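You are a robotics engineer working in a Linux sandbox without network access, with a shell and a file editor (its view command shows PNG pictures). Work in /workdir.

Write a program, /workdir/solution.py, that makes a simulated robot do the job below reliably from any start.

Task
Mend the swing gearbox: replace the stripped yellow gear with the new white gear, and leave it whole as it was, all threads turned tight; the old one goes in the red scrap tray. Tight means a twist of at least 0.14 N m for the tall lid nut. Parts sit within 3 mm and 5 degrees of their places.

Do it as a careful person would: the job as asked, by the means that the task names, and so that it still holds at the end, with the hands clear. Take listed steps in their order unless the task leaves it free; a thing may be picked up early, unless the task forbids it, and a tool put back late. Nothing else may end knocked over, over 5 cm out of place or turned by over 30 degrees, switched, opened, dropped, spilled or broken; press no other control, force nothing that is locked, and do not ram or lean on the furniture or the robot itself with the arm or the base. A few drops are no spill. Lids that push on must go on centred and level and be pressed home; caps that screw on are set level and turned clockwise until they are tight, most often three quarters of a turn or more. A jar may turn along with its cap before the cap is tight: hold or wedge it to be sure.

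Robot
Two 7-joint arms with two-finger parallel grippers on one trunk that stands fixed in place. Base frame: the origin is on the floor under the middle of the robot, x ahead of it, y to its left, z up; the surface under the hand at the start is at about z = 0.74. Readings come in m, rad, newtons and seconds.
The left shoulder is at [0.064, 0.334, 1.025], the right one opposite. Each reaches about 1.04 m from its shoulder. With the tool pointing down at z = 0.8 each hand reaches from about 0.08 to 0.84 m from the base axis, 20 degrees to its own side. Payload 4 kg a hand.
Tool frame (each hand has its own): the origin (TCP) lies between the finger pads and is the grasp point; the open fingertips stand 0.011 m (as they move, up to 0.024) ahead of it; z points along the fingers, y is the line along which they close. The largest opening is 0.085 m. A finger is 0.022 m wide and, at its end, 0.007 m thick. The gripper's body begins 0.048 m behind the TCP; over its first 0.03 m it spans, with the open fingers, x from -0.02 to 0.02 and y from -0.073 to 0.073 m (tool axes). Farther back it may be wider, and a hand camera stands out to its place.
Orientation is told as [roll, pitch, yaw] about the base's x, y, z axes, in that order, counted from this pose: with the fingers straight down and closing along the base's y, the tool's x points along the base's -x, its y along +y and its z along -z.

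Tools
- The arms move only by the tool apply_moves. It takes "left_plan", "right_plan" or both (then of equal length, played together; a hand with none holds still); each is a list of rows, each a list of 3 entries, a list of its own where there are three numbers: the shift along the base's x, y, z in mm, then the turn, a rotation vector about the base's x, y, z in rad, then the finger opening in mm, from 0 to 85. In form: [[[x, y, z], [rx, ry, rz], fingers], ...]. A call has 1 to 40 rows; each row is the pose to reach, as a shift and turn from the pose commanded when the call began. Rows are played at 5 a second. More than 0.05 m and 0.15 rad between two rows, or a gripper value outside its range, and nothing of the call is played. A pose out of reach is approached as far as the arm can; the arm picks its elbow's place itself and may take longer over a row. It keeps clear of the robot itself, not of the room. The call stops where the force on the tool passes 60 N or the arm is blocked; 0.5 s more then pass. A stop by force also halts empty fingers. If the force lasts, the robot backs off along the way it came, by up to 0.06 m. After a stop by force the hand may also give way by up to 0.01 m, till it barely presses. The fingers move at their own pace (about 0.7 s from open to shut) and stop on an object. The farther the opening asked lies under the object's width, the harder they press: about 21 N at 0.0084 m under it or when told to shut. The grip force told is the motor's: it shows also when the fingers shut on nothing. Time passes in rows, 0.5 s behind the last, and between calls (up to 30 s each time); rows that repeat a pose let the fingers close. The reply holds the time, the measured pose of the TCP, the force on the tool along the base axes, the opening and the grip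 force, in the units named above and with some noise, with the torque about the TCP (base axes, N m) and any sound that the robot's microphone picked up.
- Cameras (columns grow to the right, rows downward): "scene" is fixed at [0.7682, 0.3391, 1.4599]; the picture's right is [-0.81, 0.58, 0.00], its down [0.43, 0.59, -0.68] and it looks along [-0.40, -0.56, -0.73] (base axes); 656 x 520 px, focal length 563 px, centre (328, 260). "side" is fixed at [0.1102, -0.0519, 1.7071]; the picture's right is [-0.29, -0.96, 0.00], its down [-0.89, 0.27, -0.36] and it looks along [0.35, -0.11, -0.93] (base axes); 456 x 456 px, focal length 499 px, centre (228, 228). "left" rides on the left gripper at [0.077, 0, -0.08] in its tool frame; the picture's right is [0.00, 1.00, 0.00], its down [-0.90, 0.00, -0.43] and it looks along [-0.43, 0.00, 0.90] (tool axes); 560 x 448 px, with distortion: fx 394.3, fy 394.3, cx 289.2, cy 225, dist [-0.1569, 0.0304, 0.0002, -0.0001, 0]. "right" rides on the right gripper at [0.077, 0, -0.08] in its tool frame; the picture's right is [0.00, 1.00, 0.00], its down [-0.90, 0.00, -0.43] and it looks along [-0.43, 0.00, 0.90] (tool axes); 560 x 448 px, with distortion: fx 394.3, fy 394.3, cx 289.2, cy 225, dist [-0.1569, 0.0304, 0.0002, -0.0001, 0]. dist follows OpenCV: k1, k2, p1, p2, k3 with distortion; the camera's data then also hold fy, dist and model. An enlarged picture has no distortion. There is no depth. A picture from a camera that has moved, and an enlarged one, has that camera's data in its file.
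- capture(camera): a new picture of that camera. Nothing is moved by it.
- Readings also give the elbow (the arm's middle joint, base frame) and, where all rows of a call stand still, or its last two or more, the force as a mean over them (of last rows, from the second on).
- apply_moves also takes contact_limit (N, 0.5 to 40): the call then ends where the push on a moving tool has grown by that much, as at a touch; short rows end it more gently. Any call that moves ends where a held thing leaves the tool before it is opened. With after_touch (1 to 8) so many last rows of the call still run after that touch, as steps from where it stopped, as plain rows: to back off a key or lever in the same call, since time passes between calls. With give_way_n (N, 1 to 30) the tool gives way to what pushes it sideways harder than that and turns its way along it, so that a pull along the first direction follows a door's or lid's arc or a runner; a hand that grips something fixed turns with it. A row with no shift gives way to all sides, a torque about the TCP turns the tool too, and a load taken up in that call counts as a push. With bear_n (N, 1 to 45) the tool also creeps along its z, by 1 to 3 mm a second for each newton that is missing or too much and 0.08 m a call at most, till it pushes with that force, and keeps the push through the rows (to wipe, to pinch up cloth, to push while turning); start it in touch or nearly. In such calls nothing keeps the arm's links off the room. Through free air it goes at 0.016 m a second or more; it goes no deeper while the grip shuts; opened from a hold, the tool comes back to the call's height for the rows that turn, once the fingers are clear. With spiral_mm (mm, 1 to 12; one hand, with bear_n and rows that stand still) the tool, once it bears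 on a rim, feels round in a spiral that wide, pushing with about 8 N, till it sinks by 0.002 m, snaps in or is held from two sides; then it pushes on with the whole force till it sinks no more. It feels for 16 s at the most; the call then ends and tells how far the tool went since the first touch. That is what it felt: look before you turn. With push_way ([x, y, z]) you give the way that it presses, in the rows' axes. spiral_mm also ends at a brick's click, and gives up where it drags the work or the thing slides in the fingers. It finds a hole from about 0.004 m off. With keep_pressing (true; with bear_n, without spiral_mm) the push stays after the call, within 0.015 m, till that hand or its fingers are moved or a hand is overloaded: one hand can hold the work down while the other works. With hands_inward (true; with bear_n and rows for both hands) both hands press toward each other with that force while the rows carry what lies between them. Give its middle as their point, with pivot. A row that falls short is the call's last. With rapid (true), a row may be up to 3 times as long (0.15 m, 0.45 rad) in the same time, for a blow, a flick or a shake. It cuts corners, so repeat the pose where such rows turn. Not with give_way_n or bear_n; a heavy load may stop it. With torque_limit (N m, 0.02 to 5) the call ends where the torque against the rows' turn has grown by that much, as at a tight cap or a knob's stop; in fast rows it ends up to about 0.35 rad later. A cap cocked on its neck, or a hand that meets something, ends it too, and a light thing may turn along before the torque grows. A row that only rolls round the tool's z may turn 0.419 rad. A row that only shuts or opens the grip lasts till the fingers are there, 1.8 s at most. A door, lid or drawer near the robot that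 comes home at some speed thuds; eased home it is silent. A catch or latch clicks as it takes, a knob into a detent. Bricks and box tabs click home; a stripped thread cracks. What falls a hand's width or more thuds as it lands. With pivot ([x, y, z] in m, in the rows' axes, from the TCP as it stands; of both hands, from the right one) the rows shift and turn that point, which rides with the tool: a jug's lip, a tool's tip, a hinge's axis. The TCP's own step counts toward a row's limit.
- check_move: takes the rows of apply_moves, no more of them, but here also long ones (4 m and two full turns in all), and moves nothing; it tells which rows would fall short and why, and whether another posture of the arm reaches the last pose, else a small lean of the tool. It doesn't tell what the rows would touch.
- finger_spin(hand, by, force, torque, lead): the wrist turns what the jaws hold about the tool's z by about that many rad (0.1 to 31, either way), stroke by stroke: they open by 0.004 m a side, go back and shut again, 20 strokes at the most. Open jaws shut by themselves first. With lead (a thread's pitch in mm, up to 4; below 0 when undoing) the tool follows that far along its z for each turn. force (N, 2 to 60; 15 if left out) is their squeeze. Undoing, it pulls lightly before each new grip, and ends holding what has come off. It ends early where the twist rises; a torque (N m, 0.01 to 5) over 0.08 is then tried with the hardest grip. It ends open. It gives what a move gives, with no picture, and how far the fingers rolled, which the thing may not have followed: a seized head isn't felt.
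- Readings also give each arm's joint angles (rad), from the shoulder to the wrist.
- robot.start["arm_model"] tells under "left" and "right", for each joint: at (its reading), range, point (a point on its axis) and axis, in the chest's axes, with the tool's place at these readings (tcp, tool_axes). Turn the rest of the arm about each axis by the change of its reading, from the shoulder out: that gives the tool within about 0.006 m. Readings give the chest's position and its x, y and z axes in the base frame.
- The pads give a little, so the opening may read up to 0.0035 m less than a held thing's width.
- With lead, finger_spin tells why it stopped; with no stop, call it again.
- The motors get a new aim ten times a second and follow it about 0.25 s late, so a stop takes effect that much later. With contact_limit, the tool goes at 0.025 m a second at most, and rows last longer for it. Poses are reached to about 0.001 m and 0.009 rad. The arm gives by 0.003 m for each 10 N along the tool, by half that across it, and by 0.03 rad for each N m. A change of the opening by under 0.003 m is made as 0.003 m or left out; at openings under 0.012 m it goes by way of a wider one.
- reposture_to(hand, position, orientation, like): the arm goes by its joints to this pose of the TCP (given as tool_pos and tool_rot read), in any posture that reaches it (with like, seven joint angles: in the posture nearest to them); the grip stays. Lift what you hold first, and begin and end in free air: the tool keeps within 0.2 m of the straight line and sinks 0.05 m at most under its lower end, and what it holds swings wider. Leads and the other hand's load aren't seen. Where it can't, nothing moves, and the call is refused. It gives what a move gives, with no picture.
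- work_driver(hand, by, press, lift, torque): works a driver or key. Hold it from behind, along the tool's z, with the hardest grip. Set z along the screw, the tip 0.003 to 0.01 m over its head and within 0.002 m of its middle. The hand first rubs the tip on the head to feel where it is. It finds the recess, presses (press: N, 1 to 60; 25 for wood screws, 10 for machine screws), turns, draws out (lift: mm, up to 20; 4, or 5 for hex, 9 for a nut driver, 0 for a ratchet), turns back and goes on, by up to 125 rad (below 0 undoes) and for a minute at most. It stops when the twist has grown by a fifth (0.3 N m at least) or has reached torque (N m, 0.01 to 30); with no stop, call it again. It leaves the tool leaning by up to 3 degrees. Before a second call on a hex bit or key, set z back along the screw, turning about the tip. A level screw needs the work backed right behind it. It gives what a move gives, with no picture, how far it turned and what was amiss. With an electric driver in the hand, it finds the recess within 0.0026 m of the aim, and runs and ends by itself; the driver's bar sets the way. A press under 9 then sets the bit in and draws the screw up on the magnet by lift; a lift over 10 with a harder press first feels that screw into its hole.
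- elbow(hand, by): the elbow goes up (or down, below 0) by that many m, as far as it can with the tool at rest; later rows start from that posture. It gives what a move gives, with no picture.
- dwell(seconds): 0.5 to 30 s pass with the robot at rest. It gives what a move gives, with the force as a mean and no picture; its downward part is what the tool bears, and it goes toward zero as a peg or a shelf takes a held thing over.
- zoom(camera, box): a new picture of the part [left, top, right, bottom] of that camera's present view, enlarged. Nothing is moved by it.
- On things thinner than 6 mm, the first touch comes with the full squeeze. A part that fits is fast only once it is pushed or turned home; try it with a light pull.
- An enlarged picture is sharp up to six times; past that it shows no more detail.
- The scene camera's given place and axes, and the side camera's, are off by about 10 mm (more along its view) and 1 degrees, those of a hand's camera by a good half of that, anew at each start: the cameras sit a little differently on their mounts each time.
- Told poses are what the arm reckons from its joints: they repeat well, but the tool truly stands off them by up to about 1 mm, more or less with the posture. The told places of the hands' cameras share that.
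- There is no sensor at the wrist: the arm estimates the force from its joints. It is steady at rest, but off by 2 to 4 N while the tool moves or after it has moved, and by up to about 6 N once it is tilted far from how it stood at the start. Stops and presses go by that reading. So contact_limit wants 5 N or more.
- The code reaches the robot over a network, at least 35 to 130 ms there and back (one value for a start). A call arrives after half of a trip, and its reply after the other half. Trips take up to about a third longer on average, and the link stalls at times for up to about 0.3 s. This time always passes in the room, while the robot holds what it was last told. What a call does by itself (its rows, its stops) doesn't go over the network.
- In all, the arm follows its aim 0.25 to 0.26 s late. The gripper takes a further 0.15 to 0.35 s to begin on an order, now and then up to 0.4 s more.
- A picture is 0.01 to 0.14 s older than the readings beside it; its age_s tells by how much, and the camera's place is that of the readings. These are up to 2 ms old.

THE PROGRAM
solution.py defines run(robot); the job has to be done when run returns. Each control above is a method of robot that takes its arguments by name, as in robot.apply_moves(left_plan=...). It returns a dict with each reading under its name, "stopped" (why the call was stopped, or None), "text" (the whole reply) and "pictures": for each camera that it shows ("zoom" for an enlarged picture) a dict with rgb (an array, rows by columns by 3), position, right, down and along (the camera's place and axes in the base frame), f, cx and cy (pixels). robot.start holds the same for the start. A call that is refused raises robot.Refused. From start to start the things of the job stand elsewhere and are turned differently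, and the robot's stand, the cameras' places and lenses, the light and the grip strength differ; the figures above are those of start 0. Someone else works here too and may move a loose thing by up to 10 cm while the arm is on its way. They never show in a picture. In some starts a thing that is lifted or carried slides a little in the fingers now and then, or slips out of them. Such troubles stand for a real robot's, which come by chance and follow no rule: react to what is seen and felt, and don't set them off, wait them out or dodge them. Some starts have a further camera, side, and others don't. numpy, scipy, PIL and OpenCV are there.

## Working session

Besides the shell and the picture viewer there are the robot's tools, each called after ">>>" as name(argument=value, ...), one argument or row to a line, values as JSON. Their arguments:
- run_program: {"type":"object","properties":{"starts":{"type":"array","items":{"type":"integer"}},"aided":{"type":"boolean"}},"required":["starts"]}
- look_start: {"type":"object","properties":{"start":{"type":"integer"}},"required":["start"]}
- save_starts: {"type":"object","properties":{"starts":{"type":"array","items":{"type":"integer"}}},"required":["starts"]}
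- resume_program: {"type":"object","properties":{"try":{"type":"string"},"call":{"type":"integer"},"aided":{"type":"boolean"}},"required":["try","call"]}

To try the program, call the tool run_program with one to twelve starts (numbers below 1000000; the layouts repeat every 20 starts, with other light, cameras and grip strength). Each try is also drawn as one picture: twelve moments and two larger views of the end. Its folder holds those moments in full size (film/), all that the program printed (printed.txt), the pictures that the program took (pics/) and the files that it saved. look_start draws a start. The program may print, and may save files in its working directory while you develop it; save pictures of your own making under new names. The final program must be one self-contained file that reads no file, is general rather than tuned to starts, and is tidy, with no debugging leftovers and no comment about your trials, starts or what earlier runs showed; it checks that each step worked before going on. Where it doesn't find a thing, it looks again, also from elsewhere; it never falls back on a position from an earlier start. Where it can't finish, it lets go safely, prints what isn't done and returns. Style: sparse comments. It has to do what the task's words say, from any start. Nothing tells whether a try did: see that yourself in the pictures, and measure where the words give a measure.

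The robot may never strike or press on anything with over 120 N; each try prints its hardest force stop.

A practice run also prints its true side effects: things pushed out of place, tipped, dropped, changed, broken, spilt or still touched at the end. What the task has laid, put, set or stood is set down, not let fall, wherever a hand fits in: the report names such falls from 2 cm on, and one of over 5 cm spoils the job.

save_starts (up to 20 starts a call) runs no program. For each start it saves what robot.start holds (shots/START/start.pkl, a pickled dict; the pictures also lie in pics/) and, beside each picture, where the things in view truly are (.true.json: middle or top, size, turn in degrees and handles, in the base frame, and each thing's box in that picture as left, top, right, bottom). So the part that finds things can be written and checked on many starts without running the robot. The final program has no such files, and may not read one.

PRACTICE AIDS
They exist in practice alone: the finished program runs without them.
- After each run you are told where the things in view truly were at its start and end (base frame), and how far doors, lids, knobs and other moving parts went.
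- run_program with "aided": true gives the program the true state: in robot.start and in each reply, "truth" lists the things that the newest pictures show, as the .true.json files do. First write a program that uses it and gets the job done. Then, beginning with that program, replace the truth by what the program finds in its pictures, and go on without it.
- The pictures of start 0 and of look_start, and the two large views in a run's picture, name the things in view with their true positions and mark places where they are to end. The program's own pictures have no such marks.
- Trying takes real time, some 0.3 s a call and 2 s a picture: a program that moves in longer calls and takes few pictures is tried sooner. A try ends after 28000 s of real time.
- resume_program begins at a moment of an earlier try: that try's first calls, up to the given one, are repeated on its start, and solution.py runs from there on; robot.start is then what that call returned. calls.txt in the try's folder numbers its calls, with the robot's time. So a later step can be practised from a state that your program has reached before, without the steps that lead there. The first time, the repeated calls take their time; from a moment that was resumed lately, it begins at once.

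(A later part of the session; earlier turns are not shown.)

```bash
cd /workdir && sed -n 420,560p src/e_job.py; cat src/z_dev.py; cat dev/build.sh
```

```text
        return tight

    def push_home(self, knob):
        """Press on the knob's top with shut fingers; tells whether it snapped in."""
        hand = self.hand
        top = placed(hand.aim, mapped(knob.pose, UP * (knob.height + tip_reach(0))))
        hand.fingers(knob.opening)
        hand.move(raised(top, 10), step=10)
        hand.fingers(0)
        hand.move(raised(top, -3), step=2, contact_limit=6)
        for force in 26, 36:
            if not hand.snapped:
                hand.press(force)
        hand.move(raised(top, 10), step=10)
        return hand.snapped

    def choose_spin(self, part, place, offset):
        """The turn about its axis with which the held part best goes in its place."""
        seat, options = place.support.pose @ place.local, []
        for turn in np.arange(offset, 2 * PI - 0.01, part.period or PI / 12):
            T = seat @ spun(turn) @ inverse(part.local)
            options += [Option(0.1 * abs(wrist_yaw(T) - place.yaw), T, part.opening, spun(turn))] * bool(strain(T) < 1)
        return self.choose(options, 1.5, [part])

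    def put(self, part, place):
        """Set the held part in its place; tells whether it is there, and fast if it is to be."""
        hand = self.hand
        for attempt in range(4):
            local = place.local @ self.choose_spin(part, place, attempt // 2 * TOOTH / 2 if part is self.new else 0)
            arrived = self.travel(raised(place.support.pose @ local @ inverse(part.local), place.post + 14))
            views = self.inspect(part, mapped(place.support.pose @ local, UP * place.post))
            self.sight_held(part, views)
            if self.track(place.support, views) and arrived and self.lower(part, place, place.support.pose @ local):
                break
        else:
            return False
        hand.held, part.place = None, place
        part.support, part.local = place.support, local @ spun(heading(inverse(place.support.pose @ local) @ part.pose))
        fast = True
        if place is part.seat and part in (self.knob, *self.nuts):
            fast = self.push_home(part) if part is self.knob else self.screw(part)
        hand.fingers(part.opening)
        hand.move(raised(hand.aim, part.pose[2, 3] + max(place.post, part.height) + 38 - hand.aim[2, 3]), step=10, rest=2)
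        views = self.inspect(part)
        if place.post:
            self.track(place.support, views)
        return self.sight(part, views) and fast

    def lower(self, part, place, seat):
        """Lower the held part over its post, feeling for the hole if need be; tells whether it is down."""
        hand, target = self.hand, seat @ inverse(part.local)
        depth = THREAD if part in self.nuts and place is part.seat else 0.0

        def down():
            return part.pose[2, 3] < seat[2, 3] + depth + 3.5

        hand.snapped = False
        hand.move(raised(target, place.post + 8), step=5, rest=1)
        hand.move(raised(target, place.post + 6), raised(target, depth - 1.5), step=2, contact_limit=6)
        if not down():
            self.sight_held(part, self.inspect(part))
        if place.post and not down():
            hand.press(8, spiral_mm=3)
        if down():
            return True
        hand.move(raised(hand.aim, target[2, 3] + place.post + 14 - hand.aim[2, 3]), step=4, contact_limit=14)
        return False

    def shift(self, part, place):
        """Bring a part to a place, or with none to a free spot of the table; whatever falls is picked up again."""
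        used = []
        for _ in range(10):
            try:
                self.take(part)
                if place and self.hand.grasp.proper and self.put(part, place):
                    return
                if self.hand.held:
                    used.append(self.lay_down(part, used))
                    self.seek(part, part.middle)
                if not place:
                    return
            except Dropped:
                self.hand.held = None
                self.hand.fingers(part.opening)
                self.hand.move(self.route(self.hand.aim)[0], step=20)
                self.seek(part, self.hand.pose[:3, 3], [part.seat, part.parking])
        raise Trouble(f'the {part.name} would not go in its place')

    def assign_parking(self):
        for part, peg in (self.nuts[0], 0), (self.nuts[1], 1), (self.knob, 2), (self.spring, 3):
            part.parking = Place(self.board, pose([*PEG_PLACES[peg], BOARD_TOP]), PEG_TOP - BOARD_TOP, PI / 2)
        turn = PI * round(wrap(heading(self.gearbox.pose) - heading(self.board.pose)) / PI)
        self.lid.parking = Place(self.board, pose([0, 0, BOARD_TOP]) @ spun(turn), 0, PI / 2)
        options = []
        for spot in product((-32, -16, 0, 16, 32), (-20, 0, 20), [4]):
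            T = pose(mapped(self.tray.pose, spot + self.old.hold), UP * PI)
            options.append(Option(0.006 * np.hypot(*spot[:2]) - 0.01 * T[1, 3], T, self.old.opening, pose(spot)))
        self.old.parking = Place(self.tray, self.choose(options, 10, []), 0, PI)

    def mend(self):
        removed = [self.knob, *self.nuts, self.lid, self.spring, self.old]
        fitted = [self.new, self.spring, self.lid, *self.nuts, self.knob]
        self.steps = [('take off', part) for part in removed] + [('fit', part) for part in fitted]
        self.find_everything()
        self.assign_parking()
        if lean(self.new.pose) > 0.1 or BOARD.distance(mapped(inverse(self.board.pose), [self.new.middle])) < 35:
            self.shift(self.new, None)
        while self.steps:
            action, part = self.steps[0]
            self.shift(part, part.seat if action == 'fit' else part.parking)
            self.steps.pop(0)

    def withdraw(self):
        """Set down what is held, and take the hand clear of the work."""
        hand = self.hand
        try:
            if hand.held:
                self.lay_down(hand.held)
        except (Trouble, Dropped, hand.robot.Refused) as trouble:
            print(f'The {hand.held.name} could not be set down ({trouble}).')
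            hand.held = None
        self.cruise(HOME)


def run(robot):
    job = Job(robot)
    try:
        park_left_arm(robot)
        job.mend()
        print('The gearbox is mended and the old gear is in the tray.')
    except (Trouble, robot.Refused) as trouble:
        print(f'Stopped: {trouble}. Not done:', ', '.join(f'{action} the {part.name}' for action, part in job.steps))
    job.withdraw()


# ======== development only ========
import pickle, time, traceback
np.set_printoptions(precision=2, suppress=True, linewidth=200)
_LOG = open('log.txt', 'w'); _S = dict(t=0., ey=0., truth={}, views=[], job=None, n=0)
def log(*a): print('%6.1f #%d' % (_S['t'], _S['n']), *a, file=_LOG, flush=True)
def fmt(T): return 'None' if T is None else '%s r%s' % (T[:3, 3].round(2), np.r_[rotvec(spun(-heading(T)) @ T)[:2], heading(T)].round(3).tolist())
def _swivel(rep):
    T = pose(np.array(rep['right_tool_pos']) * 1000, Rotation.from_euler('xyz', rep['right_tool_rot']).as_rotvec())
    inward = np.cross(UP, mapped(T, UP * 290) - SHOULDER)
    return (np.array(rep['right_elbow']) * 1000 - SHOULDER) @ inward / np.linalg.norm(inward) - 45 * (1.3 - wrist_yaw(T))
class _Robot:
    def __init__(s, r): s._r = r; s.start = r.start; s.Refused = r.Refused
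    def __getattr__(s, name):
        f = getattr(s._r, name)
        def call(**kw):
            rep = f(**kw); _S['n'] += 1
            if 'time_s' in rep: _S['t'] = rep['time_s']
            for t in rep.get('truth', []):
                if 'centre' not in t: continue
                new = (tuple(t['centre']), t.get('yaw'), t.get('tilt')); old = _S['truth'].setdefault(t['name'], [])
                if new not in old[-(3 if 'nut' in t['name'] else 1):]:
                    if 'shorts' not in t['name']: log('        TRUE', t['name'], *new)
                    old.append(new)
            if 'right_tool_pos' in rep:
                _S['ey'] = min(_S['ey'], rep['right_elbow'][1])
                extra = [l.replace('the force on the tool changed by as much as was asked; the commanded pose now', 'TOUCH')[:170] for l in rep['text'].split('\n') if l and not l.startswith(('left_', 'right_', 'chest', 'time_s', 'right joints'))]
                opt = {k: v for k, v in kw.items() if 'plan' not in k and k not in ('position', 'orientation', 'like', 'hand')}
                log('    ', name[:6], len(kw.get('right_plan', [])), opt or '', np.array(rep['right_tool_pos']) * 1000, np.array(rep['right_tool_rot']).tolist(),
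                    'F', np.array(rep['right_contact_force']), 'Tz', rep['right_wrist_torque'][2], 'w%.1f g%.0f ey%.2f sw%.0f q7 %.2f' % (rep['right_grip_width'] * 1000, rep['right_grip_force'], rep['right_elbow'][1], _swivel(rep), rep['right_joint angles'][6]), *extra)
            elif name == 'check_move' and 'every row' not in rep['text']: log('    CHECK', rep['text'][:300].replace('\n', ' '))
            return rep
        return call
def _wrap(cls, name, show):
    f = getattr(cls, name)
    def g(self, *a, **k):
        pre = show(self, a, None, True)
        if pre: log(name, pre)
        r = f(self, *a, **k)
        post = show(self, a, r, False)
        if post: log('  ->', name, post)
        return r
    setattr(cls, name, g)
for _n in ('take', 'put', 'seek', 'find_support', 'unscrew', 'screw', 'lower', 'lay_down', 'grip', 'push_home'):
    _wrap(Job, _n, lambda s, a, r, pre: a[0].name if pre else '%s %s %s' % (a[0].name, r, fmt(a[0].pose)))
for _n in ('find_on_post', 'find_loose'):
    _wrap(Job, _n, lambda s, a, r, pre: None if pre else '%s %.2f %s' % (a[0].name, r.score, fmt(r.pose)))
_wrap(Job, 'choose_grasp', lambda s, a, r, pre: None if pre else '%s hand %s w%.0f o%.0f proper %s clr %.1f' % (a[0].name, fmt(a[0].pose @ r.local), r.width, r.opening, r.proper, s.clearance(a[0].pose @ r.local, r.opening, *[a[0]] * bool(a[0].place))))
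_wrap(Job, 'track', lambda s, a, r, pre: None if pre else '%s %s %s' % (a[0].name, r, fmt(a[0].pose)))
_wrap(Job, 'sight', lambda s, a, r, pre: None if pre else '%s %s local %s' % (a[0].name, r, fmt(a[0].local)))
_wrap(Job, 'sight_held', lambda s, a, r, pre: '%s was %s' % (a[0].name, fmt(a[0].local)) if pre else '%s %s local %s' % (a[0].name, r, fmt(a[0].local)))
_names = {id(v): k for k, v in globals().items() if isinstance(v, Shape)}
_fit = fit
def fit(shape, start, views, *a, **k):
    m = _fit(shape, start, views, *a, **k)
    if not _S.get('quiet'): log('       fit', _names.get(id(shape)), '%.2f' % m.score, 'moved', (m.pose - start)[:3, 3])
    return m
def _quiet(name):
    f = globals()[name]
    def g(*a, **k):
        _S['quiet'] = True; t = time.process_time(); m = f(*a, **k); _S['quiet'] = False
        log('  ', name, '%.2f' % m.score, fmt(m.pose), '%.1fs' % (time.process_time() - t)); return m
    globals()[name] = g
for _n in ('find_gearbox', 'find_oblong', 'calibrate', 'find_part'): _quiet(_n)
_view = Hand.view
def _viewlog(self, reply):
    v = _view(self, reply); job = _S['job']
    pic = dict(next(iter(reply['pictures'].values()))); pic['rgb'] = cv2.imencode('.png', np.asarray(pic['rgb']))[1]
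    _S['views'].append(dict(n=_S['n'], t=_S['t'], pic=pic, hand=self.pose, aim=self.aim, w=self.width, fix=self.fix, held=self.held and self.held.name,
                            things=[(t.name, _names[id(t.shape)], t.pose) for t in job.things if t.local is not None], truth=reply.get('truth')))
    if 'zoom' not in reply['pictures']: log('      look', len(_S['views']) - 1, 'pose-aim', (self.pose - self.aim)[:3, 3], (rotvec(self.pose @ inverse(self.aim)) * 1000).round())
    return v
Hand.view = _viewlog
_init = Job.__init__
def _jinit(self, robot): _S['job'] = self; _init(self, robot)
Job.__init__ = _jinit
_run = run
def run(robot):
    try: _run(_Robot(robot))
    except BaseException: log(traceback.format_exc()); print(traceback.format_exc()[-600:])
    finally:
        print('t=%.0f elbow %.2f calls %d' % (_S['t'], _S['ey'], _S['n'])); pickle.dump(_S['views'], open('views.pkl', 'wb'))
#!/bin/bash
cd /workdir
if [ "$1" = final ]; then cat src/[a-e]_*.py > solution.py; else cat src/[a-e]_*.py src/z_dev.py $1 > solution.py; fi
python3 -m py_compile solution.py && wc -l solution.py
```

```bash
cd /workdir && cat src/a_core.py
```

```text
"""Replace the stripped gear of the swing gearbox with the right arm and its hand camera.

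Lengths are in mm, poses are 4 x 4 matrices in the base frame.
"""
import heapq
from collections import namedtuple
from functools import lru_cache
from itertools import islice, product

import cv2
import numpy as np
from scipy.optimize import least_squares
from scipy.spatial.transform import Rotation

PI = np.pi
UP = np.array([0.0, 0.0, 1.0])


class Trouble(Exception):
    """A step did not work and could not be put right."""


# ---------------------------------------------------------------- poses

def pose(place=(0, 0, 0), turn=(0, 0, 0)):
    T = np.eye(4)
    T[:3, :3] = Rotation.from_rotvec(turn).as_matrix()
    T[:3, 3] = place
    return T


def spun(angle):
    return pose(turn=UP * angle)


def raised(T, height):
    return pose(UP * height) @ T


def placed(T, place):
    return pose(np.asarray(place) - T[:3, 3]) @ T


def inverse(T):
    return np.linalg.inv(T)


def mapped(T, points):
    return np.asarray(points, float) @ T[:3, :3].T + T[:3, 3]


def rotvec(T):
    return Rotation.from_matrix(T[:3, :3]).as_rotvec()


def heading(T):
    return np.arctan2(T[1, 0] - T[0, 1], T[0, 0] + T[1, 1])


def lean(T):
    return np.arccos(np.clip(T[2, 2], -1, 1))


def gap(A, B):
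    return np.linalg.norm(A[:3, 3] - B[:3, 3])


def swing(A, B):
    return np.linalg.norm(rotvec(inverse(A) @ B))


def wrap(angle, period=2 * PI):
    return (angle + period / 2) % period - period / 2


def level(angle):
    return np.array([np.cos(angle), np.sin(angle), 0.0])


def unit(vector):
    return vector / np.linalg.norm(vector)


# ---------------------------------------------------------------- shapes

# Styles: 'sharp' shows all edges, 'round' rims and silhouettes, 'line' a flat outline, 'mask' only hides.
Prism = namedtuple('Prism', 'corners z0 z1 style')


def disc(radius, z0, z1, x=0.0, y=0.0, style='round', sides=32):
    angles = np.arange(sides) * 2 * PI / sides
    return Prism(np.c_[np.cos(angles), np.sin(angles)] * radius + [x, y], z0, z1, style)


def ring(radius, z, x=0.0, y=0.0):
    return disc(radius, z, z, x, y, 'line')


def block(x0, x1, y0, y1, z0, z1, style='sharp'):
    return Prism(np.array([[x0, y0], [x1, y0], [x1, y1], [x0, y1]], float), z0, z1, style)


def shifted(prisms, x, y, z):
    return [Prism(p.corners + [x, y], p.z0 + z, p.z1 + z, p.style) for p in prisms]


class Shape:
    """A union of convex prisms along z, sampled along its edges. Things can lie on its first `floors` prisms."""

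    def __init__(self, prisms, step=1.0, floors=0):
        self.prisms, self.floors, self.hulls, rows = prisms, prisms[:floors], [], []
        self.corners = np.array([(*corner, z) for p in prisms for corner in p.corners for z in (p.z0, p.z1)])

        def sample(a, b, faces=np.zeros(6)):
            length = np.linalg.norm(b - a)
            count = max(1, int(length / step + 0.37))
            rows.extend(np.r_[a + (b - a) * (i + 0.5) / count, (b - a) / length, faces] for i in range(count))

        for corners, z0, z1, style in prisms:
            sides = np.roll(corners, -1, axis=0) - corners
            normals = np.c_[sides[:, 1], -sides[:, 0], np.zeros(len(sides))] / np.hypot(*sides.T)[:, None]
            if style != 'line':
                self.hulls.append((np.vstack([normals, UP, -UP]), np.r_[(normals[:, :2] * corners).sum(1), z1, -z0]))
            for i, corner in enumerate(corners if style != 'mask' else []):
                for z in {z0, z1}:
                    sample(np.r_[corner, z], np.r_[corner + sides[i], z])
                if style != 'line':
                    sample(np.r_[corner, z0], np.r_[corner, z1], np.r_[normals[i - 1], normals[i]] * (style == 'round'))
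        self.points, self.tangents, self.before, self.after = np.split(np.reshape(rows, (-1, 12)), 4, axis=1)

    def hides(self, points, eye):
        hidden = np.zeros(len(points), bool)
        for normals, offsets in self.hulls:
            outside = points @ normals.T - offsets + 0.15
            rate = (eye - points) @ normals.T + 1e-9
            crossing = -outside / rate
            hidden |= np.where(rate < 0, crossing, 0).max(1).clip(0) < np.where(rate > 0, crossing, 1).min(1).clip(None, 1)
        return hidden

    def distance(self, points):
        return min((points @ normals.T - offsets).max(1).min(initial=np.inf) for normals, offsets in self.hulls)

    def seen_from(self, eye):
        sight = eye - self.points
        index = np.flatnonzero((sight * self.before).sum(1) * (sight * self.after).sum(1) <= 0)
        return index[~self.hides(self.points[index], eye)]


def tip_reach(opening):
    """How far the fingertips stand ahead of the TCP."""
    return np.interp(opening, [0, 20, 40, 62, 85], [24.3, 23.5, 21.5, 17.5, 11.0])


def paired(boxes, style):
    return [block(-x, x, *sorted((side * y0, side * y1)), z0, z1, style)
            for x, y0, y1, z0, z1 in boxes for side in (-1, 1)]


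def finger_mask(opening):
    half, tip = opening / 2, -tip_reach(opening)
    return Shape(paired([(12, half - 0.3, half + 9, tip - 1, tip + 42), (15, half + 5, half + 16, tip + 6, tip + 42),
                         (21, half - 4, half + 45, tip + 36, 70)], 'mask'))


@lru_cache(None)
def gripper(opening):
    """The room that the gripper takes on its way in along its axis, and as it closes."""
    half, tip = opening / 2, -tip_reach(opening - 10)
    fingers = paired([(11, half, half + 7.5, tip, 50), (14, half + 5, half + 15, tip + 16, 50),
                      (20, half, min(half + 42, 73), tip + 38, 78)], 'sharp')
    body = [disc(42, 72, 330, sides=8), block(-100, -30, -17, 17, 72, 115), block(-80, -30, -48, 48, 118, 160),
            block(30, 58, -24, 24, 80, 130)]
    return Shape(fingers + body, 5)


# ---------------------------------------------------------------- pictures

def told_camera(picture):
    u, _, vt = np.linalg.svd(np.array([picture['right'], picture['down'], picture['along']]).T)
    T = pose(np.array(picture['position']) * 1000)
    T[:3, :3] = u @ vt
    return T


class View:
    """A picture of the hand camera. `fix` is the error of the camera's mount, `screens` what hides the scene."""

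    def __init__(self, picture, fix, screens=()):
        self.rgb = np.asarray(picture['rgb'], np.float32)
        self.smooth = cv2.GaussianBlur(self.rgb, (0, 0), 0.8)
        self.focal, self.centre = picture['f'], np.array([picture['cx'], picture['cy']])
        self.lens = np.array(picture.get('dist', np.zeros(5)), float)
        self.told, self.fix, self.screens = told_camera(picture), fix, list(screens)

    @property
    def camera(self):
        return self.told @ self.fix

    @property
    def eye(self):
        return self.camera[:3, 3]

    def pixels(self, local):
        x, y = (local[..., :2] / local[..., 2:].clip(1)).clip(-1.5, 1.5).T
        k1, k2, p1, p2, k3 = self.lens
        r2 = x * x + y * y
        gain = 1 + r2 * (k1 + r2 * (k2 + r2 * k3))
        return self.centre + self.focal * np.array([x * gain + 2 * p1 * x * y + p2 * (r2 + 2 * x * x),
                                                    y * gain + p1 * (r2 + 2 * y * y) + 2 * p2 * x * y]).T

    def project(self, points):
        return self.pixels(mapped(inverse(self.camera), points))

    def inside(self, uv):
        return ((uv > 4) & (uv < np.array(self.rgb.shape[1::-1]) - 5)).all(-1)

    def clear(self, points, others=()):
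        free = self.inside(self.project(points))
        for shape, T in self.screens + list(others):
            index, back = np.flatnonzero(free), inverse(T)
            free[index] = ~shape.hides(mapped(back, points[index]), mapped(back, self.eye))
        return free

    def scale(self, point):
        return self.focal / np.linalg.norm(point - self.eye)

    def onto(self, points, z):
        """Where the lines of sight through these points meet the level z."""
        return self.eye + (points - self.eye) * (z - self.eye[2]) / (points[..., 2:] - self.eye[2])

    def read(self, uv, image=None):
        uv = uv.astype(np.float32)
        return cv2.remap(self.smooth if image is None else image, uv[..., 0], uv[..., 1], cv2.INTER_CUBIC,
                         borderMode=cv2.BORDER_REPLICATE)

    def plan(self, centre, cells, cell):
        """The picture redrawn on a level grid round `centre`, the grid, and where it is in view."""
        steps = np.arange(-cells, cells + 1) * cell
        grid = centre + np.dstack([*np.meshgrid(steps, steps), np.zeros((len(steps),) * 2)])
        uv = self.project(grid)
        image = cv2.GaussianBlur(self.rgb, (0, 0), max(0.6, 0.5 * cell * self.scale(centre)))
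        return self.read(uv, image), grid, self.inside(uv)

    def edges(self, shape, T, others=()):
        """Visible edge points in the shape's frame, with their pixels and normals in the picture."""
        index = shape.seen_from(mapped(inverse(T), self.eye))
        index = index[self.clear(mapped(T, shape.points[index]), others)]
        points = shape.points[index]
        uv = self.project(mapped(T, points))
        along = self.project(mapped(T, points + 0.1 * shape.tangents[index])) - uv
        return points, uv, along[:, ::-1] * [1, -1] / (np.hypot(*along.T)[:, None] + 1e-9)

    def nearest_edges(self, uv, normals, reach):
        """Offsets along the normals to the likeliest edges, and their contrast."""
        steps = np.arange(-reach - 1, reach + 1.01, 0.5)
        lines = uv[:, None] + steps[:, None] * normals[:, None]
        along = normals[:, None, ::-1] * [1.2, -1.2]
        profile = (self.read(lines - along) + self.read(lines) + self.read(lines + along)) / 3
        slope = np.linalg.norm(profile[:, 2:] - profile[:, :-2], axis=2)
        low, mid, high, steps = slope[:, :-2], slope[:, 1:-1], slope[:, 2:], steps[2:-2]
        peaks = (mid >= low) & (mid > high)
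        best = np.arange(len(uv)), np.argmax(peaks * np.sqrt(mid) * np.exp(-1.4 * (steps / reach) ** 2), axis=1)
        curve = np.minimum(low[best] - 2 * mid[best] + high[best], -1e-6)
        return steps[best[1]] + 0.25 * np.clip((low[best] - high[best]) / curve, -1, 1), mid[best] * peaks[best]


def directions(image, floor=3.0):
    """Edge direction at doubled angle, near unit length wherever there is a distinct edge."""
    gx, gy = (np.atleast_3d(cv2.Sobel(image, cv2.CV_32F, *order, scale=1 / 8)) for order in ((1, 0), (0, 1)))
    xx, yy, xy = (gx * gx).sum(2), (gy * gy).sum(2), (gx * gy).sum(2)
    return np.dstack([xx - yy, 2 * xy]) / (xx + yy + floor ** 2 + 3 * np.median(xx + yy))[..., None]


def doubled(normals):
    angle = 2 * np.arctan2(normals[:, 1], normals[:, 0])
    return np.c_[np.cos(angle), np.sin(angle)].astype(np.float32)


def scan(shape, poses, views, reach, cell, trace=directions, rises=(0,)):
    """Slide each pose sideways by up to `reach`, at any of the `rises`, to where its edges match best; best poses first."""
    centre = np.mean([mapped(T, shape.points.mean(0)) for T in poses], axis=0)
    slide, plans, found = int(reach / cell), [], []
    for view in views:
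        outlines = []
        for T in poses:
            index = shape.seen_from(mapped(inverse(T), view.eye))
            points = view.onto(mapped(T, shape.points[index]), centre[2])
            along = view.onto(mapped(T, shape.points[index] + 0.1 * shape.tangents[index]), centre[2]) - points
            outlines.append((np.rint((points - centre)[:, :2] / cell).astype(int), -doubled(along)))
        half = max(np.abs(cells).max() for cells, _ in outlines)
        drifts = np.rint((view.onto(centre + np.outer(rises, UP), centre[2]) - centre)[:, :2] / cell).astype(int)
        image, _, seen = view.plan(centre, half + slide + np.abs(drifts).max(), cell)
        field = cv2.GaussianBlur(trace(image) * seen[..., None], (0, 0), 0.8)
        plans.append((field, outlines, half, drifts + np.abs(drifts).max()))
    for i, T in enumerate(poses):
        scores = np.zeros((len(rises), 2 * slide + 1, 2 * slide + 1), np.float32)
        for field, outlines, half, corners in plans:
            cells, weights = outlines[i]
            template = np.zeros((2 * half + 1, 2 * half + 1, 2), np.float32)
            np.add.at(template, tuple(cells.T[::-1] + half), weights / len(cells))
            match = cv2.matchTemplate(field, template, cv2.TM_CCORR)
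            scores += [match[y:y + 2 * slide + 1, x:x + 2 * slide + 1] for x, y in corners]
        layer, row, column = np.unravel_index(scores.argmax(), scores.shape)
        found.append((scores.max(), pose([(column - slide) * cell, (row - slide) * cell, rises[layer]]) @ T))
    return [T for _, T in sorted(found, key=lambda hit: -hit[0])]


Match = namedtuple('Match', 'pose score')
NO_MATCH = Match(None, 0.0)


def fit(shape, start, views, slack, reaches=(2, 1.2, 0.8, 0.5, 0.4), others=(), axes=np.eye(4), mount_slack=None):
    """Refine a pose on the edges in the views; the score is the share of edges that were found.

    `slack` tells how far the pose may stray along and about `axes` (in the shape's frame). With
    `mount_slack` the views' common mount error is refined too.
    """
    spread = np.r_[slack, () if mount_slack is None else mount_slack]
    x, first_fix, tiny = np.zeros(len(spread)), views[0].fix, 1e-4
    nudges = [pose(step[:3], step[3:]) for step in np.eye(6) * tiny]
    T, back = start, inverse(axes)
    for reach in np.repeat(reaches, 2):
        system, pull, found, total = np.diag(spread ** -2.0), -x / spread ** 2, 0.0, 0
        for view in views:
            points, uv, normals = view.edges(shape, T, others)
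            if len(points) < 8:
                continue
            scale = view.scale(mapped(T, points.mean(0)))
            span = max(2.0, reach * scale)
            offsets, contrast = view.nearest_edges(uv, normals, span)
            distinct = np.clip((contrast - 3) / 6, 0, 1)
            weights = distinct / (1 + (offsets / (0.35 * span)) ** 2) ** 2
            chain = inverse(view.camera) @ T
            chains = [chain @ axes @ N @ back for N in nudges] + [inverse(N) @ chain for N in nudges[:len(x) - 6]]
            J = np.array([((view.pixels(mapped(C, points)) - uv) * normals).sum(1) for C in chains]) / tiny
            weighted = J * weights * 40 / len(points) / (0.15 * span) ** 2
            system += weighted @ J.T
            pull += weighted @ offsets
            found += (distinct * (np.abs(offsets) < 0.4 * span)).sum()
            total += len(points)
        x += np.linalg.solve(system, pull)
        T = start @ axes @ pose(x[:3], x[3:6]) @ back
        for view in views if len(x) > 6 else ():
            view.fix = first_fix @ pose(x[6:9], x[9:])
    return Match(T, found / max(total, 0.1 * len(shape.points), 1))


def best(matches):
    return max(matches, key=lambda match: match.score, default=NO_MATCH)
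```

```bash
cd /workdir && cat src/b_models.py src/c_find.py
```

```text
# ---------------------------------------------------------------- the things of the job
# A part's origin is the middle of its underside, the gearbox's is the foot of its shaft's axis.

TABLE = 740.0
TOOTH = 2 * PI / 22
PITCH, THREAD = 0.8, 3.5
LEAD = PITCH / (2 * PI)
STUDS = (42.0, -56.0)
SHAFT_TOP, STUD_TOP, BOARD_TOP, PEG_TOP = 110.8, 73.5, 12.0, 20.0
PEG_PLACES = ((62, 42), (62, -42), (-62, 34), (-62, -34), (62, 0))

FLANK = np.array([[14.88, -1.5], [17.15, -0.65], [17.15, 0.65], [14.88, 1.5]])
TEETH = np.vstack([FLANK @ spun(k * TOOTH)[:2, :2].T for k in range(22)])
GEAR = Shape([disc(15, 0, 8, style='mask'), disc(7.5, 8, 20), ring(3.19, 20), Prism(TEETH, 8, 8, 'line')], 1.5, floors=1)
KNOB = Shape([disc(5.5, 0, 13.5), disc(9.75, 13.5, 24.8), ring(3.1, 0)])
NUT = Shape([disc(5.47, 0.6, 28.5), disc(10, 28.5, 39, style='mask'), disc(9, 39, 40.3, style='mask'), ring(9.2, 40.5)])
SPRING = Shape([disc(6.12, 3.3, 13.3), ring(4.22, 13.5)])
LID = Shape([block(-22.9, 22.9, -44, 29.8, 0, 30), disc(9, 30, 36.9), ring(3.65, 36.9), block(-20.3, 20.3, -41.3, 27.3, 0, 0, 'line')]
            + [prism for y in STUDS for prism in (disc(7.1, 0, 3, 0, y, sides=16), ring(3, 3, 0, y))], 2, floors=1)
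GEAR_ON_EDGE = Shape([*GEAR.prisms, Prism(TEETH, 0, 0, 'line'), ring(3.19, 0)], 1.5)
FALLEN_GEAR = Shape([*GEAR.prisms[:3], ring(3.19, 0), Prism(TEETH, 0, 0, 'line')], 1.5)
FALLEN_NUT = Shape([disc(5.47, 0.6, 28.5), disc(9.7, 28.5, 39.7), ring(2.5, 0.6)])
FALLEN_SPRING = Shape([disc(5.3, 0, 13.5, style='mask')]
                      + [ring(5.4, 6.75 + 2.75 * coil + side) for coil in range(-2, 3) for side in (-0.65, 0.65)][1:-1])

BASE, HOUSING = block(-36, 133.9, -71.9, 78, 0, 7.9), block(-23, 23, -44, 30, 44, 49, 'mask')
MOTOR = [block(*sides, 'mask') for sides in (
    (-15, 15, -31, 17, 8, 44), (72, 101, -15, 53, 8, 36), (22, 51, 7, 31, 45, 71), (124, 138, 15, 23, 53, 63),
    (50, 124, -8, 46, 30, 86), (56, 118, -19, 57, 42, 74), (56, 118, -13, 51, 28, 88), (56, 118, -1, 39, 20, 98))]
RIM = [block(*sides, 48, 58.3, 'mask')
       for sides in ((-23, -20.4, -44, 30), (20.4, 23, -44, 30), (-23, 23, -44, -41.4), (-23, 23, 27.4, 30))]
EARS = [block(-6, 6, 30, 48.4, 50, 58), block(-6, 6, -63, -44, 50, 58)]
GEARBOX = Shape([BASE, HOUSING, *MOTOR, *RIM, *EARS, disc(3.05, 58, SHAFT_TOP),
                 block(-23, 23, -44, 30, 58.4, 58.4, 'line'), block(-20.3, 20.3, -41.3, 27.3, 58.4, 58.4, 'line'),
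                 disc(7, 52, 70, 0, -27.3, 'mask'), block(-20, 20, 14, 27, 48, 58, 'mask')]
                + [disc(2.47, 58, STUD_TOP, 0, y, sides=16) for y in STUDS], 2, floors=2)
WHOLE_GEARBOX = Shape([BASE, *MOTOR, block(-23, 23, -44, 30, 44, 58, 'mask'), block(-7, 7, -63, 49, 50, 61, 'mask')]
                      + shifted(LID.prisms[:2], 0, 0, 58) + shifted(KNOB.prisms, 0, 0, 99)
                      + [prism for y in STUDS for prism in shifted(NUT.prisms, 0, y, 62)], 2.5)
PEGS = Shape([disc(2.0 if x > 0 else 2.26, BOARD_TOP, PEG_TOP, x, y, sides=16) for x, y in PEG_PLACES])
BOARD = Shape([block(-94.9, 94.9, -64.9, 64.9, 1.1, BOARD_TOP)] + PEGS.prisms, 4, floors=1)
TRAY = Shape([block(-65, 65, -50, 50, 0, 4, 'mask'), block(-65, 65, -50, 50, 28, 28, 'line'), block(-62, 62, -47, 47, 28, 28, 'line')]
             + [block(*side, 0, 28, 'mask')
                for side in ((-65, -62, -50, 50), (62, 65, -50, 50), (-65, 65, -50, -47), (-65, 65, 47, 50))], 3, floors=1)

# The table, and room that the hand keeps out of (wall, window sill, leaflet, what lies far to the left).
ROOM = Shape([block(*sides, 'mask') for sides in (
    (-205, 900, -330, 900, -100, 0), (-900, 900, -900, -340, 0, 900), (-900, 105, -900, -295, 260, 310),
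    (200, 900, -900, 900, 0, 60), (230, 900, -900, 900, 0, 130), (265, 900, -900, 900, 0, 300), (-900, 900, 400, 900, 0, 60))],
    floors=1)


def blue(rgb):
    return rgb[..., 2] - rgb[..., 0]


def white(rgb):
    return 2 * rgb.min(-1) - rgb.max(-1)


def yellow(rgb):
    return rgb[..., 1] - rgb[..., 2]


def red(rgb):
    return 255 * (rgb[..., 0] - rgb[..., 1]) / (rgb[..., 0] + 10)


class Thing:
    def __init__(self, name, shape):
        self.name, self.shape = name, shape
        self.support, self.local = None, None

    @property
    def pose(self):
        return self.support.pose @ self.local if self.support else self.local

    def is_at(self, T):
        self.local = inverse(self.support.pose) @ T if self.support else T

    def lay(self, support, T):
        self.support = support
        self.is_at(T)


# Where a part can be gripped: across this point, this wide, along any of these directions.
Pinch = namedtuple('Pinch', 'point width ways')
ALL_ROUND = [level(k * PI / 12) for k in range(24)]
ACROSS, ALONG, ENDWISE = ALL_ROUND[::12], ALL_ROUND[6::12], [UP, -UP]

# Where a part goes: on what, how, over a post of which height, and with which heading of the hand.
Place = namedtuple('Place', 'support local post yaw')


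class Part(Thing):
    """A part that gets handled.

    It is carried by its first pinch, with the TCP at `hold`. `rests` are the tilts, with the heights of its
    middle, at which it may come to lie, `steady` is the tilt from which it settles back, and `period` the
    turn after which it looks the same (None if it is round).
    """

    def __init__(self, name, shapes, tint, size, hold, play, pinches, rests, steady, period=None, hollow=0, paint=None):
        super().__init__(name, shapes[0])
        self.shapes, self.tint, self.size, self.period, self.hollow = shapes, tint, size, period, hollow
        self.hold, self.pinches, self.width = np.array(hold, float), pinches, pinches[0].width
        self.opening = self.width + play
        self.corners = np.vstack([shape.corners for shape in shapes])
        self.height = self.corners[:, 2].max()
        self.paint = paint or tint
        self.centre = np.r_[self.hold[:2], self.height / 2]
        self.rests, self.steady = [(0.0, self.height / 2), *rests], steady
        self.spin_slack = 0.05 if period else 1e-4
        self.seat = self.parking = self.place = None
        self.misses = []

    def outline(self, T):
        return self.shapes[min(int(lean(T)), len(self.shapes) - 1)]

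    def coloured(self, rgb):
        return self.paint(rgb) > 0.11 * rgb.sum(-1)

    def trace(self, image):
        """The directions of the edges in a picture, weakened away from the part's colour."""
        near = cv2.dilate(self.coloured(image).astype(np.float32), np.ones((5, 5)))
        return directions(image) * (0.2 + 0.8 * near[..., None])

    def spins(self, step):
        return np.arange(0, self.period - 0.01, step) if self.period else [0.0]

    @property
    def middle(self):
        return mapped(self.pose, self.centre)


def knob():
    pinches = [Pinch((0, 0, 16.5), 19.7, ALL_ROUND), Pinch((0, 0, 12.4), 24.8, ENDWISE)]
    return Part('knob', [KNOB], blue, 16, (0, 0, 35), 14, pinches, [(PI / 2, 9.7), (PI, 12.4)], 0.16)


def nut():
    pinches = [Pinch((0, 0, 34), 19.8, ALL_ROUND), Pinch((0, 0, 20), 11, ALL_ROUND), Pinch((0, 0, 20), 40, ENDWISE)]
    return Part('lid nut', [NUT, FALLEN_NUT], yellow, 16, (0, 0, 54), 11, pinches, [(1.42, 8.3), (PI, 20)], 0.1)


def lid():
    pinches = [Pinch((0, -7, 17), 45.9, ACROSS), Pinch((0, -7, 18), 73.8, ALONG)]
    return Part('lid', [LID], white, 40, (0, -7, 34), 12, pinches, [(PI, 18.4), (PI / 2, 23), (0.75, 35)], 0.3, 2 * PI, 27)


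def spring():
    pinches = [Pinch((0, 0, 6.7), 14, ALL_ROUND), Pinch((0, 0, 6.7), 13.5, ENDWISE)]
    return Part('spring', [SPRING, FALLEN_SPRING], blue, 9, (0, 0, 25), 11, pinches, [(PI / 2, 7)], 0.6, paint=white)


def gear(name, tint):
    pinches = [Pinch((0, 0, 14), 14.8, ALL_ROUND), Pinch((0, 0, 4), 31.5, ALL_ROUND), Pinch((0, 0, 10), 20, ENDWISE)]
    return Part(name, [GEAR, GEAR_ON_EDGE, FALLEN_GEAR], tint, 16, (0, 0, 33), 5, pinches, [(0.62, 17), (2.2, 11), (PI, 10)], 0.5, TOOTH)


# ---------------------------------------------------------------- finding things

def ground(view, z=TABLE):
    """Where the middle of the picture meets the level z."""
    return view.onto(view.eye + view.camera[:3, 2], z)


def spots(views, tint, radius, z, others=()):
    """Places at the level z where a patch of about this radius stands out all round in a tint, strongest first."""
    found, cell = [], radius / 5
    around = np.rint([8 * level(k * PI / 8)[:2] for k in range(16)]).astype(int)
    for view in views:
        image, grid, seen = view.plan(ground(view, z), int(0.75 * (view.eye[2] - z) / cell), cell)
        free = view.clear(grid.reshape(-1, 3), others).reshape(seen.shape)
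        shade = np.where(free, tint(image), np.median(tint(image)[seen]))
        surround = np.percentile([np.roll(cv2.GaussianBlur(shade, (0, 0), 0.8), shift, (0, 1)) for shift in around], 80, axis=0)
        patches = (cv2.GaussianBlur(shade, (0, 0), 2.2) - surround).astype(np.float32) * free
        peaks = (patches == cv2.dilate(patches, np.ones((11, 11)))) & (patches > 5)
        found += zip(patches[peaks], grid[peaks])
    places = []
    for _, place in sorted(found, key=lambda spot: -spot[0]):
        if all(np.linalg.norm(place - known) > 2 * radius for known in places):
            places.append(place)
    return places


def share_seen(shape, T, view):
    return view.clear(mapped(T, shape.points)).mean()


def find_gearbox(views):
    matches = []
    for view in views:
        for place in spots([view], blue, 10, TABLE + 124)[:2]:
            poses = [pose(place - UP * 124) @ spun(k * PI / 36) for k in range(72)]
            T = scan(WHOLE_GEARBOX, poses, [view], 12, 2)[0]
            T, score = fit(WHOLE_GEARBOX, T, [view], [8, 8, 12, 0.02, 0.02, 0.05], (4, 2.5, 1.5))
            matches.append(Match(T, score * share_seen(WHOLE_GEARBOX, T, view)))
    return best(matches)


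def find_oblong(shape, views, shades, others):
    """Find a flat oblong thing on the table whose redness lies between the two `shades`."""
    matches = []
    for view in views:
        poses = [pose(ground(view)) @ spun(k * PI / 36) for k in range(36)]
        for T in scan(shape, poses, [view], 260, 4, lambda image: directions(red(image)))[:6]:
            middle = mapped(T, [(x, y, 6) for x in (-35, 0, 35) for y in (-25, 0, 25)])
            shade = np.median(red(view.read(view.project(middle)[None])))
            if shades[0] < shade < shades[1] and view.clear(middle, others).mean() > 0.6:
                T, score = fit(shape, T, [view], [6, 6, 1, 0.003, 0.003, 0.06], (5, 3, 1.5), others)
                matches.append(Match(T, score * share_seen(shape, T, view)))
    return best(matches)


def calibrate(views, rough):
    """Find the error of the camera's mount, and the gearbox's pose, from views all round the gearbox."""
    sightings = []
    for view in views:
        view.fix = np.eye(4)
        ahead = mapped(rough, UP * 90) - view.eye
        poses = [pose(ahead * push / np.linalg.norm(ahead)) @ rough @ spun(turn)
                 for push in (-16, -8, 0, 8, 16) for turn in (-0.04, 0, 0.04)]
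        T, score = best(fit(WHOLE_GEARBOX, T, [view], [8, 8, 12, 0.02, 0.02, 0.05], (4, 2.5, 1.5, 0.8))
                        for T in scan(WHOLE_GEARBOX, poses, [view], 36, 1.5)[:2])
        if score > 0.5:
            sightings.append((view, T))
    if len(sightings) < 4:
        return NO_MATCH
    marks = WHOLE_GEARBOX.points[::25]

    def misfit(x):
        fix, T = pose(x[:3], x[3:6]), rough @ pose(x[6:9], x[9:])
        errors = [view.pixels(mapped(inverse(view.told @ fix) @ T, marks)) - view.project(mapped(seen, marks))
                  for view, seen in sightings]
        return np.r_[np.ravel(errors), x / [6, 6, 10, 0.015, 0.015, 0.015, 20, 20, 2, 0.003, 0.003, 0.1]]

    x = least_squares(misfit, np.zeros(12), loss='soft_l1', x_scale=[1, 1, 1, 0.01, 0.01, 0.01] * 2).x
    for view in views:
        view.fix = pose(x[:3], x[3:6])
    return fit(WHOLE_GEARBOX, rough @ pose([x[6], x[7], 0], UP * x[11]), views, [3, 3, 1, 0.003, 0.003, 0.02],
               (2, 1.2, 0.8, 0.5), mount_slack=[3, 3, 3, 0.01, 0.01, 0.01])


def levels(point, view, others):
    """The heights of the faces on which a part seen at this point may rest."""
    tops = set()
    for shape, T in others:
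        for prism in shape.floors:
            local = mapped(inverse(T), view.onto(point, T[2, 3] + prism.z1 + 8))[:2]
            if (local > prism.corners.min(0) - 12).all() and (local < prism.corners.max(0) + 12).all():
                tops.add(round(T[2, 3] + prism.z1))
    return tops


def credit(part, T, views, others):
    """How well the views bear out a pose of a loose part: by its edges, its colour, and how much of it would show."""
    core = mapped(T, np.outer(np.linspace(part.hollow + 4, part.height - 4, 7), UP))
    if any(other.distance(mapped(inverse(P), core)) < -3.4 for other, P in others):
        return 0.0
    shape, edges, colour, shown = part.outline(T), [], [], []
    inner = mapped(T, part.centre + (shape.points[::3] - part.centre) * [0.7, 0.7, 0.85])
    for view in views:
        rgb, clear = view.read(view.project(inner)[None])[0], view.clear(inner, others)
        colour.append(np.average(part.coloured(rgb), weights=clear + 1e-6))
        edges.append(fit(shape, T, [view], [0.3] * 3 + [1e-3] * 3, (0.7, 0.45), others).score)
        shown.append(clear.mean() + 1e-6)
    return np.average(edges, weights=shown) * min(1, np.average(colour, weights=shown) + 0.15) * np.mean(shown) ** 0.25


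def refit(part, start, views, others, slant):
    """Refine a loose part's pose, letting it lean by about `slant`. It is unlikely to lean with nothing near."""
    slack = [part.size / 8] * 3 + [slant, slant, part.spin_slack]
    T, _ = fit(part.outline(start), start, views, slack, np.geomspace(0.14 * part.size, 0.7, 3), others, pose(part.centre))
    odds = 0.9 if slant > 0.01 else 1.0
    if all(shape is ROOM or shape.distance(mapped(inverse(P) @ T, [part.centre])) > 1.5 * part.size for shape, P in others):
        odds *= np.clip(1 - 3 * min(abs(lean(T) - rest) - 0.12 * (0 < rest < 3) for rest, _ in part.rests), 0.5, 1)
    return Match(T, odds * credit(part, T, views, others))


def tilted(part, middle, tilt):
    """The poses of a part with this middle and tilt."""
    count = max(1, round(30 * np.sin(tilt)))
    spins = part.spins(0.072 if count == 1 else min(PI / 12, (part.period or 0) / 2))
    return [pose(middle) @ spun(yaw) @ pose(turn=(tilt, 0, 0)) @ spun(spin - yaw) @ pose(-part.centre)
            for yaw in np.arange(count) * 2 * PI / count for spin in spins]


def find_lying(part, point, views, others):
    """Find a loose part that lies on a level face near a point of the first view."""
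    matches = []
    for z, (tilt, height) in product(levels(point, views[0], others), part.rests):
        slanted, poses = 0 < tilt < 3, tilted(part, views[0].onto(point, z + height), tilt)
        for start in scan(part.outline(poses[0]), poses, views[:1], part.size + 8, part.size / 25, part.trace)[:2]:
            for slant in [0.12] + [1e-3] * (not slanted):
                match = refit(part, start, views, others, slant)
                if slanted or mapped(match.pose, part.corners)[:, 2].min() > z - 4:
                    matches.append(match)
    return best(matches)


def find_propped(part, point, views, others):
    """Find a loose part that leans or hangs in any way, from several views."""
    matches = []
    for z, tilt in product(levels(point, views[0], others), np.arange(0.2, max(part.rests)[0], 0.21)):
        poses = tilted(part, views[0].onto(point, z + part.size + 2), tilt)
        start = scan(part.outline(poses[0]), poses, views, part.size + 12, part.size / 25, part.trace, np.arange(-12, 13, 2))[0]
        matches.append(refit(part, start, views, others, 0.12))
    return best(matches)


def find_part(part, point, views, others):
    lying = find_lying(part, point, views, others)
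    if lying.score > (0.5 if len(views) > 1 else 0.3):
        return lying
    T, score = find_propped(part, point, views, others)
    return best([lying, Match(T, 0.92 * score)])


def follow(shape, T, views, others, reach):
    """Measure anew a thing that stands on the table and may have been shifted by up to `reach`."""
    slack = [2, 2, 0.05, 1e-4, 1e-4, 0.02]
    still = fit(shape, T, views, [0.4, 0.4, 0.05, 1e-4, 1e-4, 0.003], (1.2, 0.8, 0.5), others)
    match = fit(shape, T, views, slack, (2, 1.2, 0.8, 0.5), others)
    match = match if match.score > 1.15 * still.score else still
    if match.score > 0.5:
        return match
    poses = scan(shape, [T @ spun(turn) for turn in np.arange(-6, 7) * 0.03], views[:1], reach, 1.5)
    moved = best(fit(shape, T, views, slack, (2, 1.2, 0.8, 0.5), others) for T in poses[:2])
    return moved if moved.score > 1.25 * match.score else match
```

```bash
cd /workdir && ls; ls tries | tail -20 2>/dev/null; cat dev/dg.py; cat dev/x_drop.py; cat dev/ed.py
```

```text
__pycache__
dev
pics
runs
shots
solution.py
src
start0
import sys,re,glob
import numpy as np
for pat in sys.argv[1:]:
  for d in sorted(glob.glob('/workdir/runs/%s*'%pat)):
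    try: L=open(d+'/log.txt').read().split('\n')
    except OSError: continue
    ev=[]; was=None; cur=''; spins=[]; fs=[]
    for l in L:
        m=re.match(r'\s*([\d.]+) #(\d+) (.*)',l)
        if not m:
            if 'Error' in l: ev.append(l[:100])
            continue
        n,s=m.group(2),re.sub(r'\s+',' ',m.group(3)).strip()
        if s.startswith(('put ','take ')): cur=s
        if 'left the tool' in s: ev.append(f'#{n} DROP[{cur}]')
        if s.startswith('seek') and int(n)>30 and 'new gear' not in s: ev.append(f'#{n} {s}')
        if s.startswith('-> seek') : ev.append(f'#{n} found {s.split("None")[1][:60]}') if int(n)>80 else None
        if s.startswith('-> find_loose') and float(re.search(r' (\d\.\d\d) ',s).group(1))<0.45: ev.append(f'#{n} weak {s[14:34]}')
        if re.match(r'-> (grip|put|lower|unscrew|screw|sight|track|push_home) .*False',s): ev.append(f'#{n} {s[3:].split("False")[0]}NO')
        if s.startswith('lay_down') and int(n)>70: ev.append(f'#{n} {s}')
        if 'spiral_mm' in s:
            t=re.search(r'first touch: (\[.*?\])',s); ev.append(f'#{n} spiral[{cur[4:]}]'+(str([round(x*1000,1) for x in eval(t.group(1))]) if t else ''))
        if s.startswith('sight_held'): was=np.array(re.search(r'was \[(.*?)\]',s).group(1).split(),float)
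        if s.startswith('-> sight_held'):
            now=np.array(re.search(r'local \[(.*?)\]',s).group(1).split(),float)
            if np.abs(now-was).max()>1.2: ev.append(f'#{n} slid[{cur[4:]}]{(now-was).round(1)}')
        if s.startswith('CHECK'): ev.append(f'#{n} check') if not ev or 'check' not in ev[-1] else None
        if s.startswith('repost') and int(n)>3: ev.append(f'#{n} repost')
        if s.startswith('finger'): fs.append(('S' if 'rose' in s else '-')+re.search(r"'torque': 0?([\d.]+)",s).group(1))
        if s.startswith('-> screw'): fs.append('|')
        if s.startswith('find_support') and int(n)>30: ev.append(f'#{n} {s}')
        if 'heard:' in s and not re.search('heard: (pop|snap)$',s): ev.append(f'#{n} '+s[s.index('heard:'):][:30])
        if 'stopped in row' in s and 'TOUCH' not in s and 'spiral' not in s and 'left the tool' not in s: ev.append(f'#{n} '+s[s.index('stopped in'):][:80])
        if s.startswith('-> choose_grasp') and (float(s.split('clr')[1])<0.3 or 'False' in s): ev.append(f'#{n} grasp{s[15:].split("hand")[0]}{s[s.index("proper"):]}')
    print(d.split('/')[-1],' '.join(fs)); print('   ','; '.join(ev))

# ---- practice harness: let go of carried parts at random moments
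_rng = np.random.default_rng(int(abs(np.sum(np.array([1.])))))
_D = dict(part=None, left=None, count={}, p=0.4)
_get = _Robot.__getattr__
def _getattr(s, name):
    call = _get(s, name)
    if name != 'apply_moves': return call
    def apply_moves(**kw):
        hand = _S['job'].hand; part = hand.held
        if 'rng' not in _D: _D['rng'] = np.random.default_rng(int(np.asarray(s.start['pictures']['scene']['rgb'], float).sum()) % 100003 + _SEED)
        rng = _D['rng']
        if part is not _D['part']:
            _D['part'] = part; _D['left'] = None
            if part and _D['count'].get(id(part), 0) < 1 and rng.random() < _D['p'] * _WEIGHT.get(part.name, 1):
                _D['left'] = int(rng.integers(1, 26)); _D['low'] = part.pose[2, 3] + 12
        if part and _D['left'] is not None and 'right_plan' in kw and 'bear_n' not in kw:
            rows = kw['right_plan']
            for k, row in enumerate(rows):
                if hand.aim[2, 3] + row[0][2] + part.local[2, 3] > _D['low'] or _D['low'] < 0:
                    _D['low'] = -1; _D['left'] -= 1
                    if _NEAR:
                        d = np.hypot(*(hand.aim[:2, 3] + row[0][:2] - _S['job'].gearbox.pose[:2, 3]))
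                        _D['left'] = 0 if d < 75 and hand.aim[2, 3] + row[0][2] + part.local[2, 3] > 860 and rng.random() < (0.5 if d > 2 else 0.12) else 5
                if _D['left'] == 0:
                    wide = min(85, hand.grasp.width + 5)
                    tail = (rows[k:] + rows[-1:] * 3)[:3]
                    plan = (rows[:k] + [[r[0], r[1], wide] for r in tail])[:38]
                    plan += [[plan[-1][0], plan[-1][1], wide], [plan[-1][0], plan[-1][1], max(0, hand.grasp.width - 9)]]
                    log('HARNESS left the tool', part.name, hand.aim[:3, 3] + row[0])
                    _D['left'] = None; _D['count'][id(part)] = 1
                    rep = dict(call(**dict(kw, right_plan=plan))); rep['stopped'] = 'the held thing left the tool'
                    return rep
        return call(**kw)
    return apply_moves
_Robot.__getattr__ = _getattr
_SEED = 0
_WEIGHT = {'lid nut': 0.6}
_NEAR = False
def sub(f,a,b,n=1):
    f='/workdir/'+f; s=open(f).read(); assert s.count(a)>=1,(f,a)
    if n==1: assert s.count(a)==1,(f,a,s.count(a))
    open(f,'w').write(s.replace(a,b))
def between(f,a,b,new):
    f='/workdir/'+f; s=open(f).read(); i=s.index(a); j=s.index(b,i) if b else len(s)
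    open(f,'w').write(s[:i]+new+s[j:])ls: cannot access 'tries': No such file or directory
```

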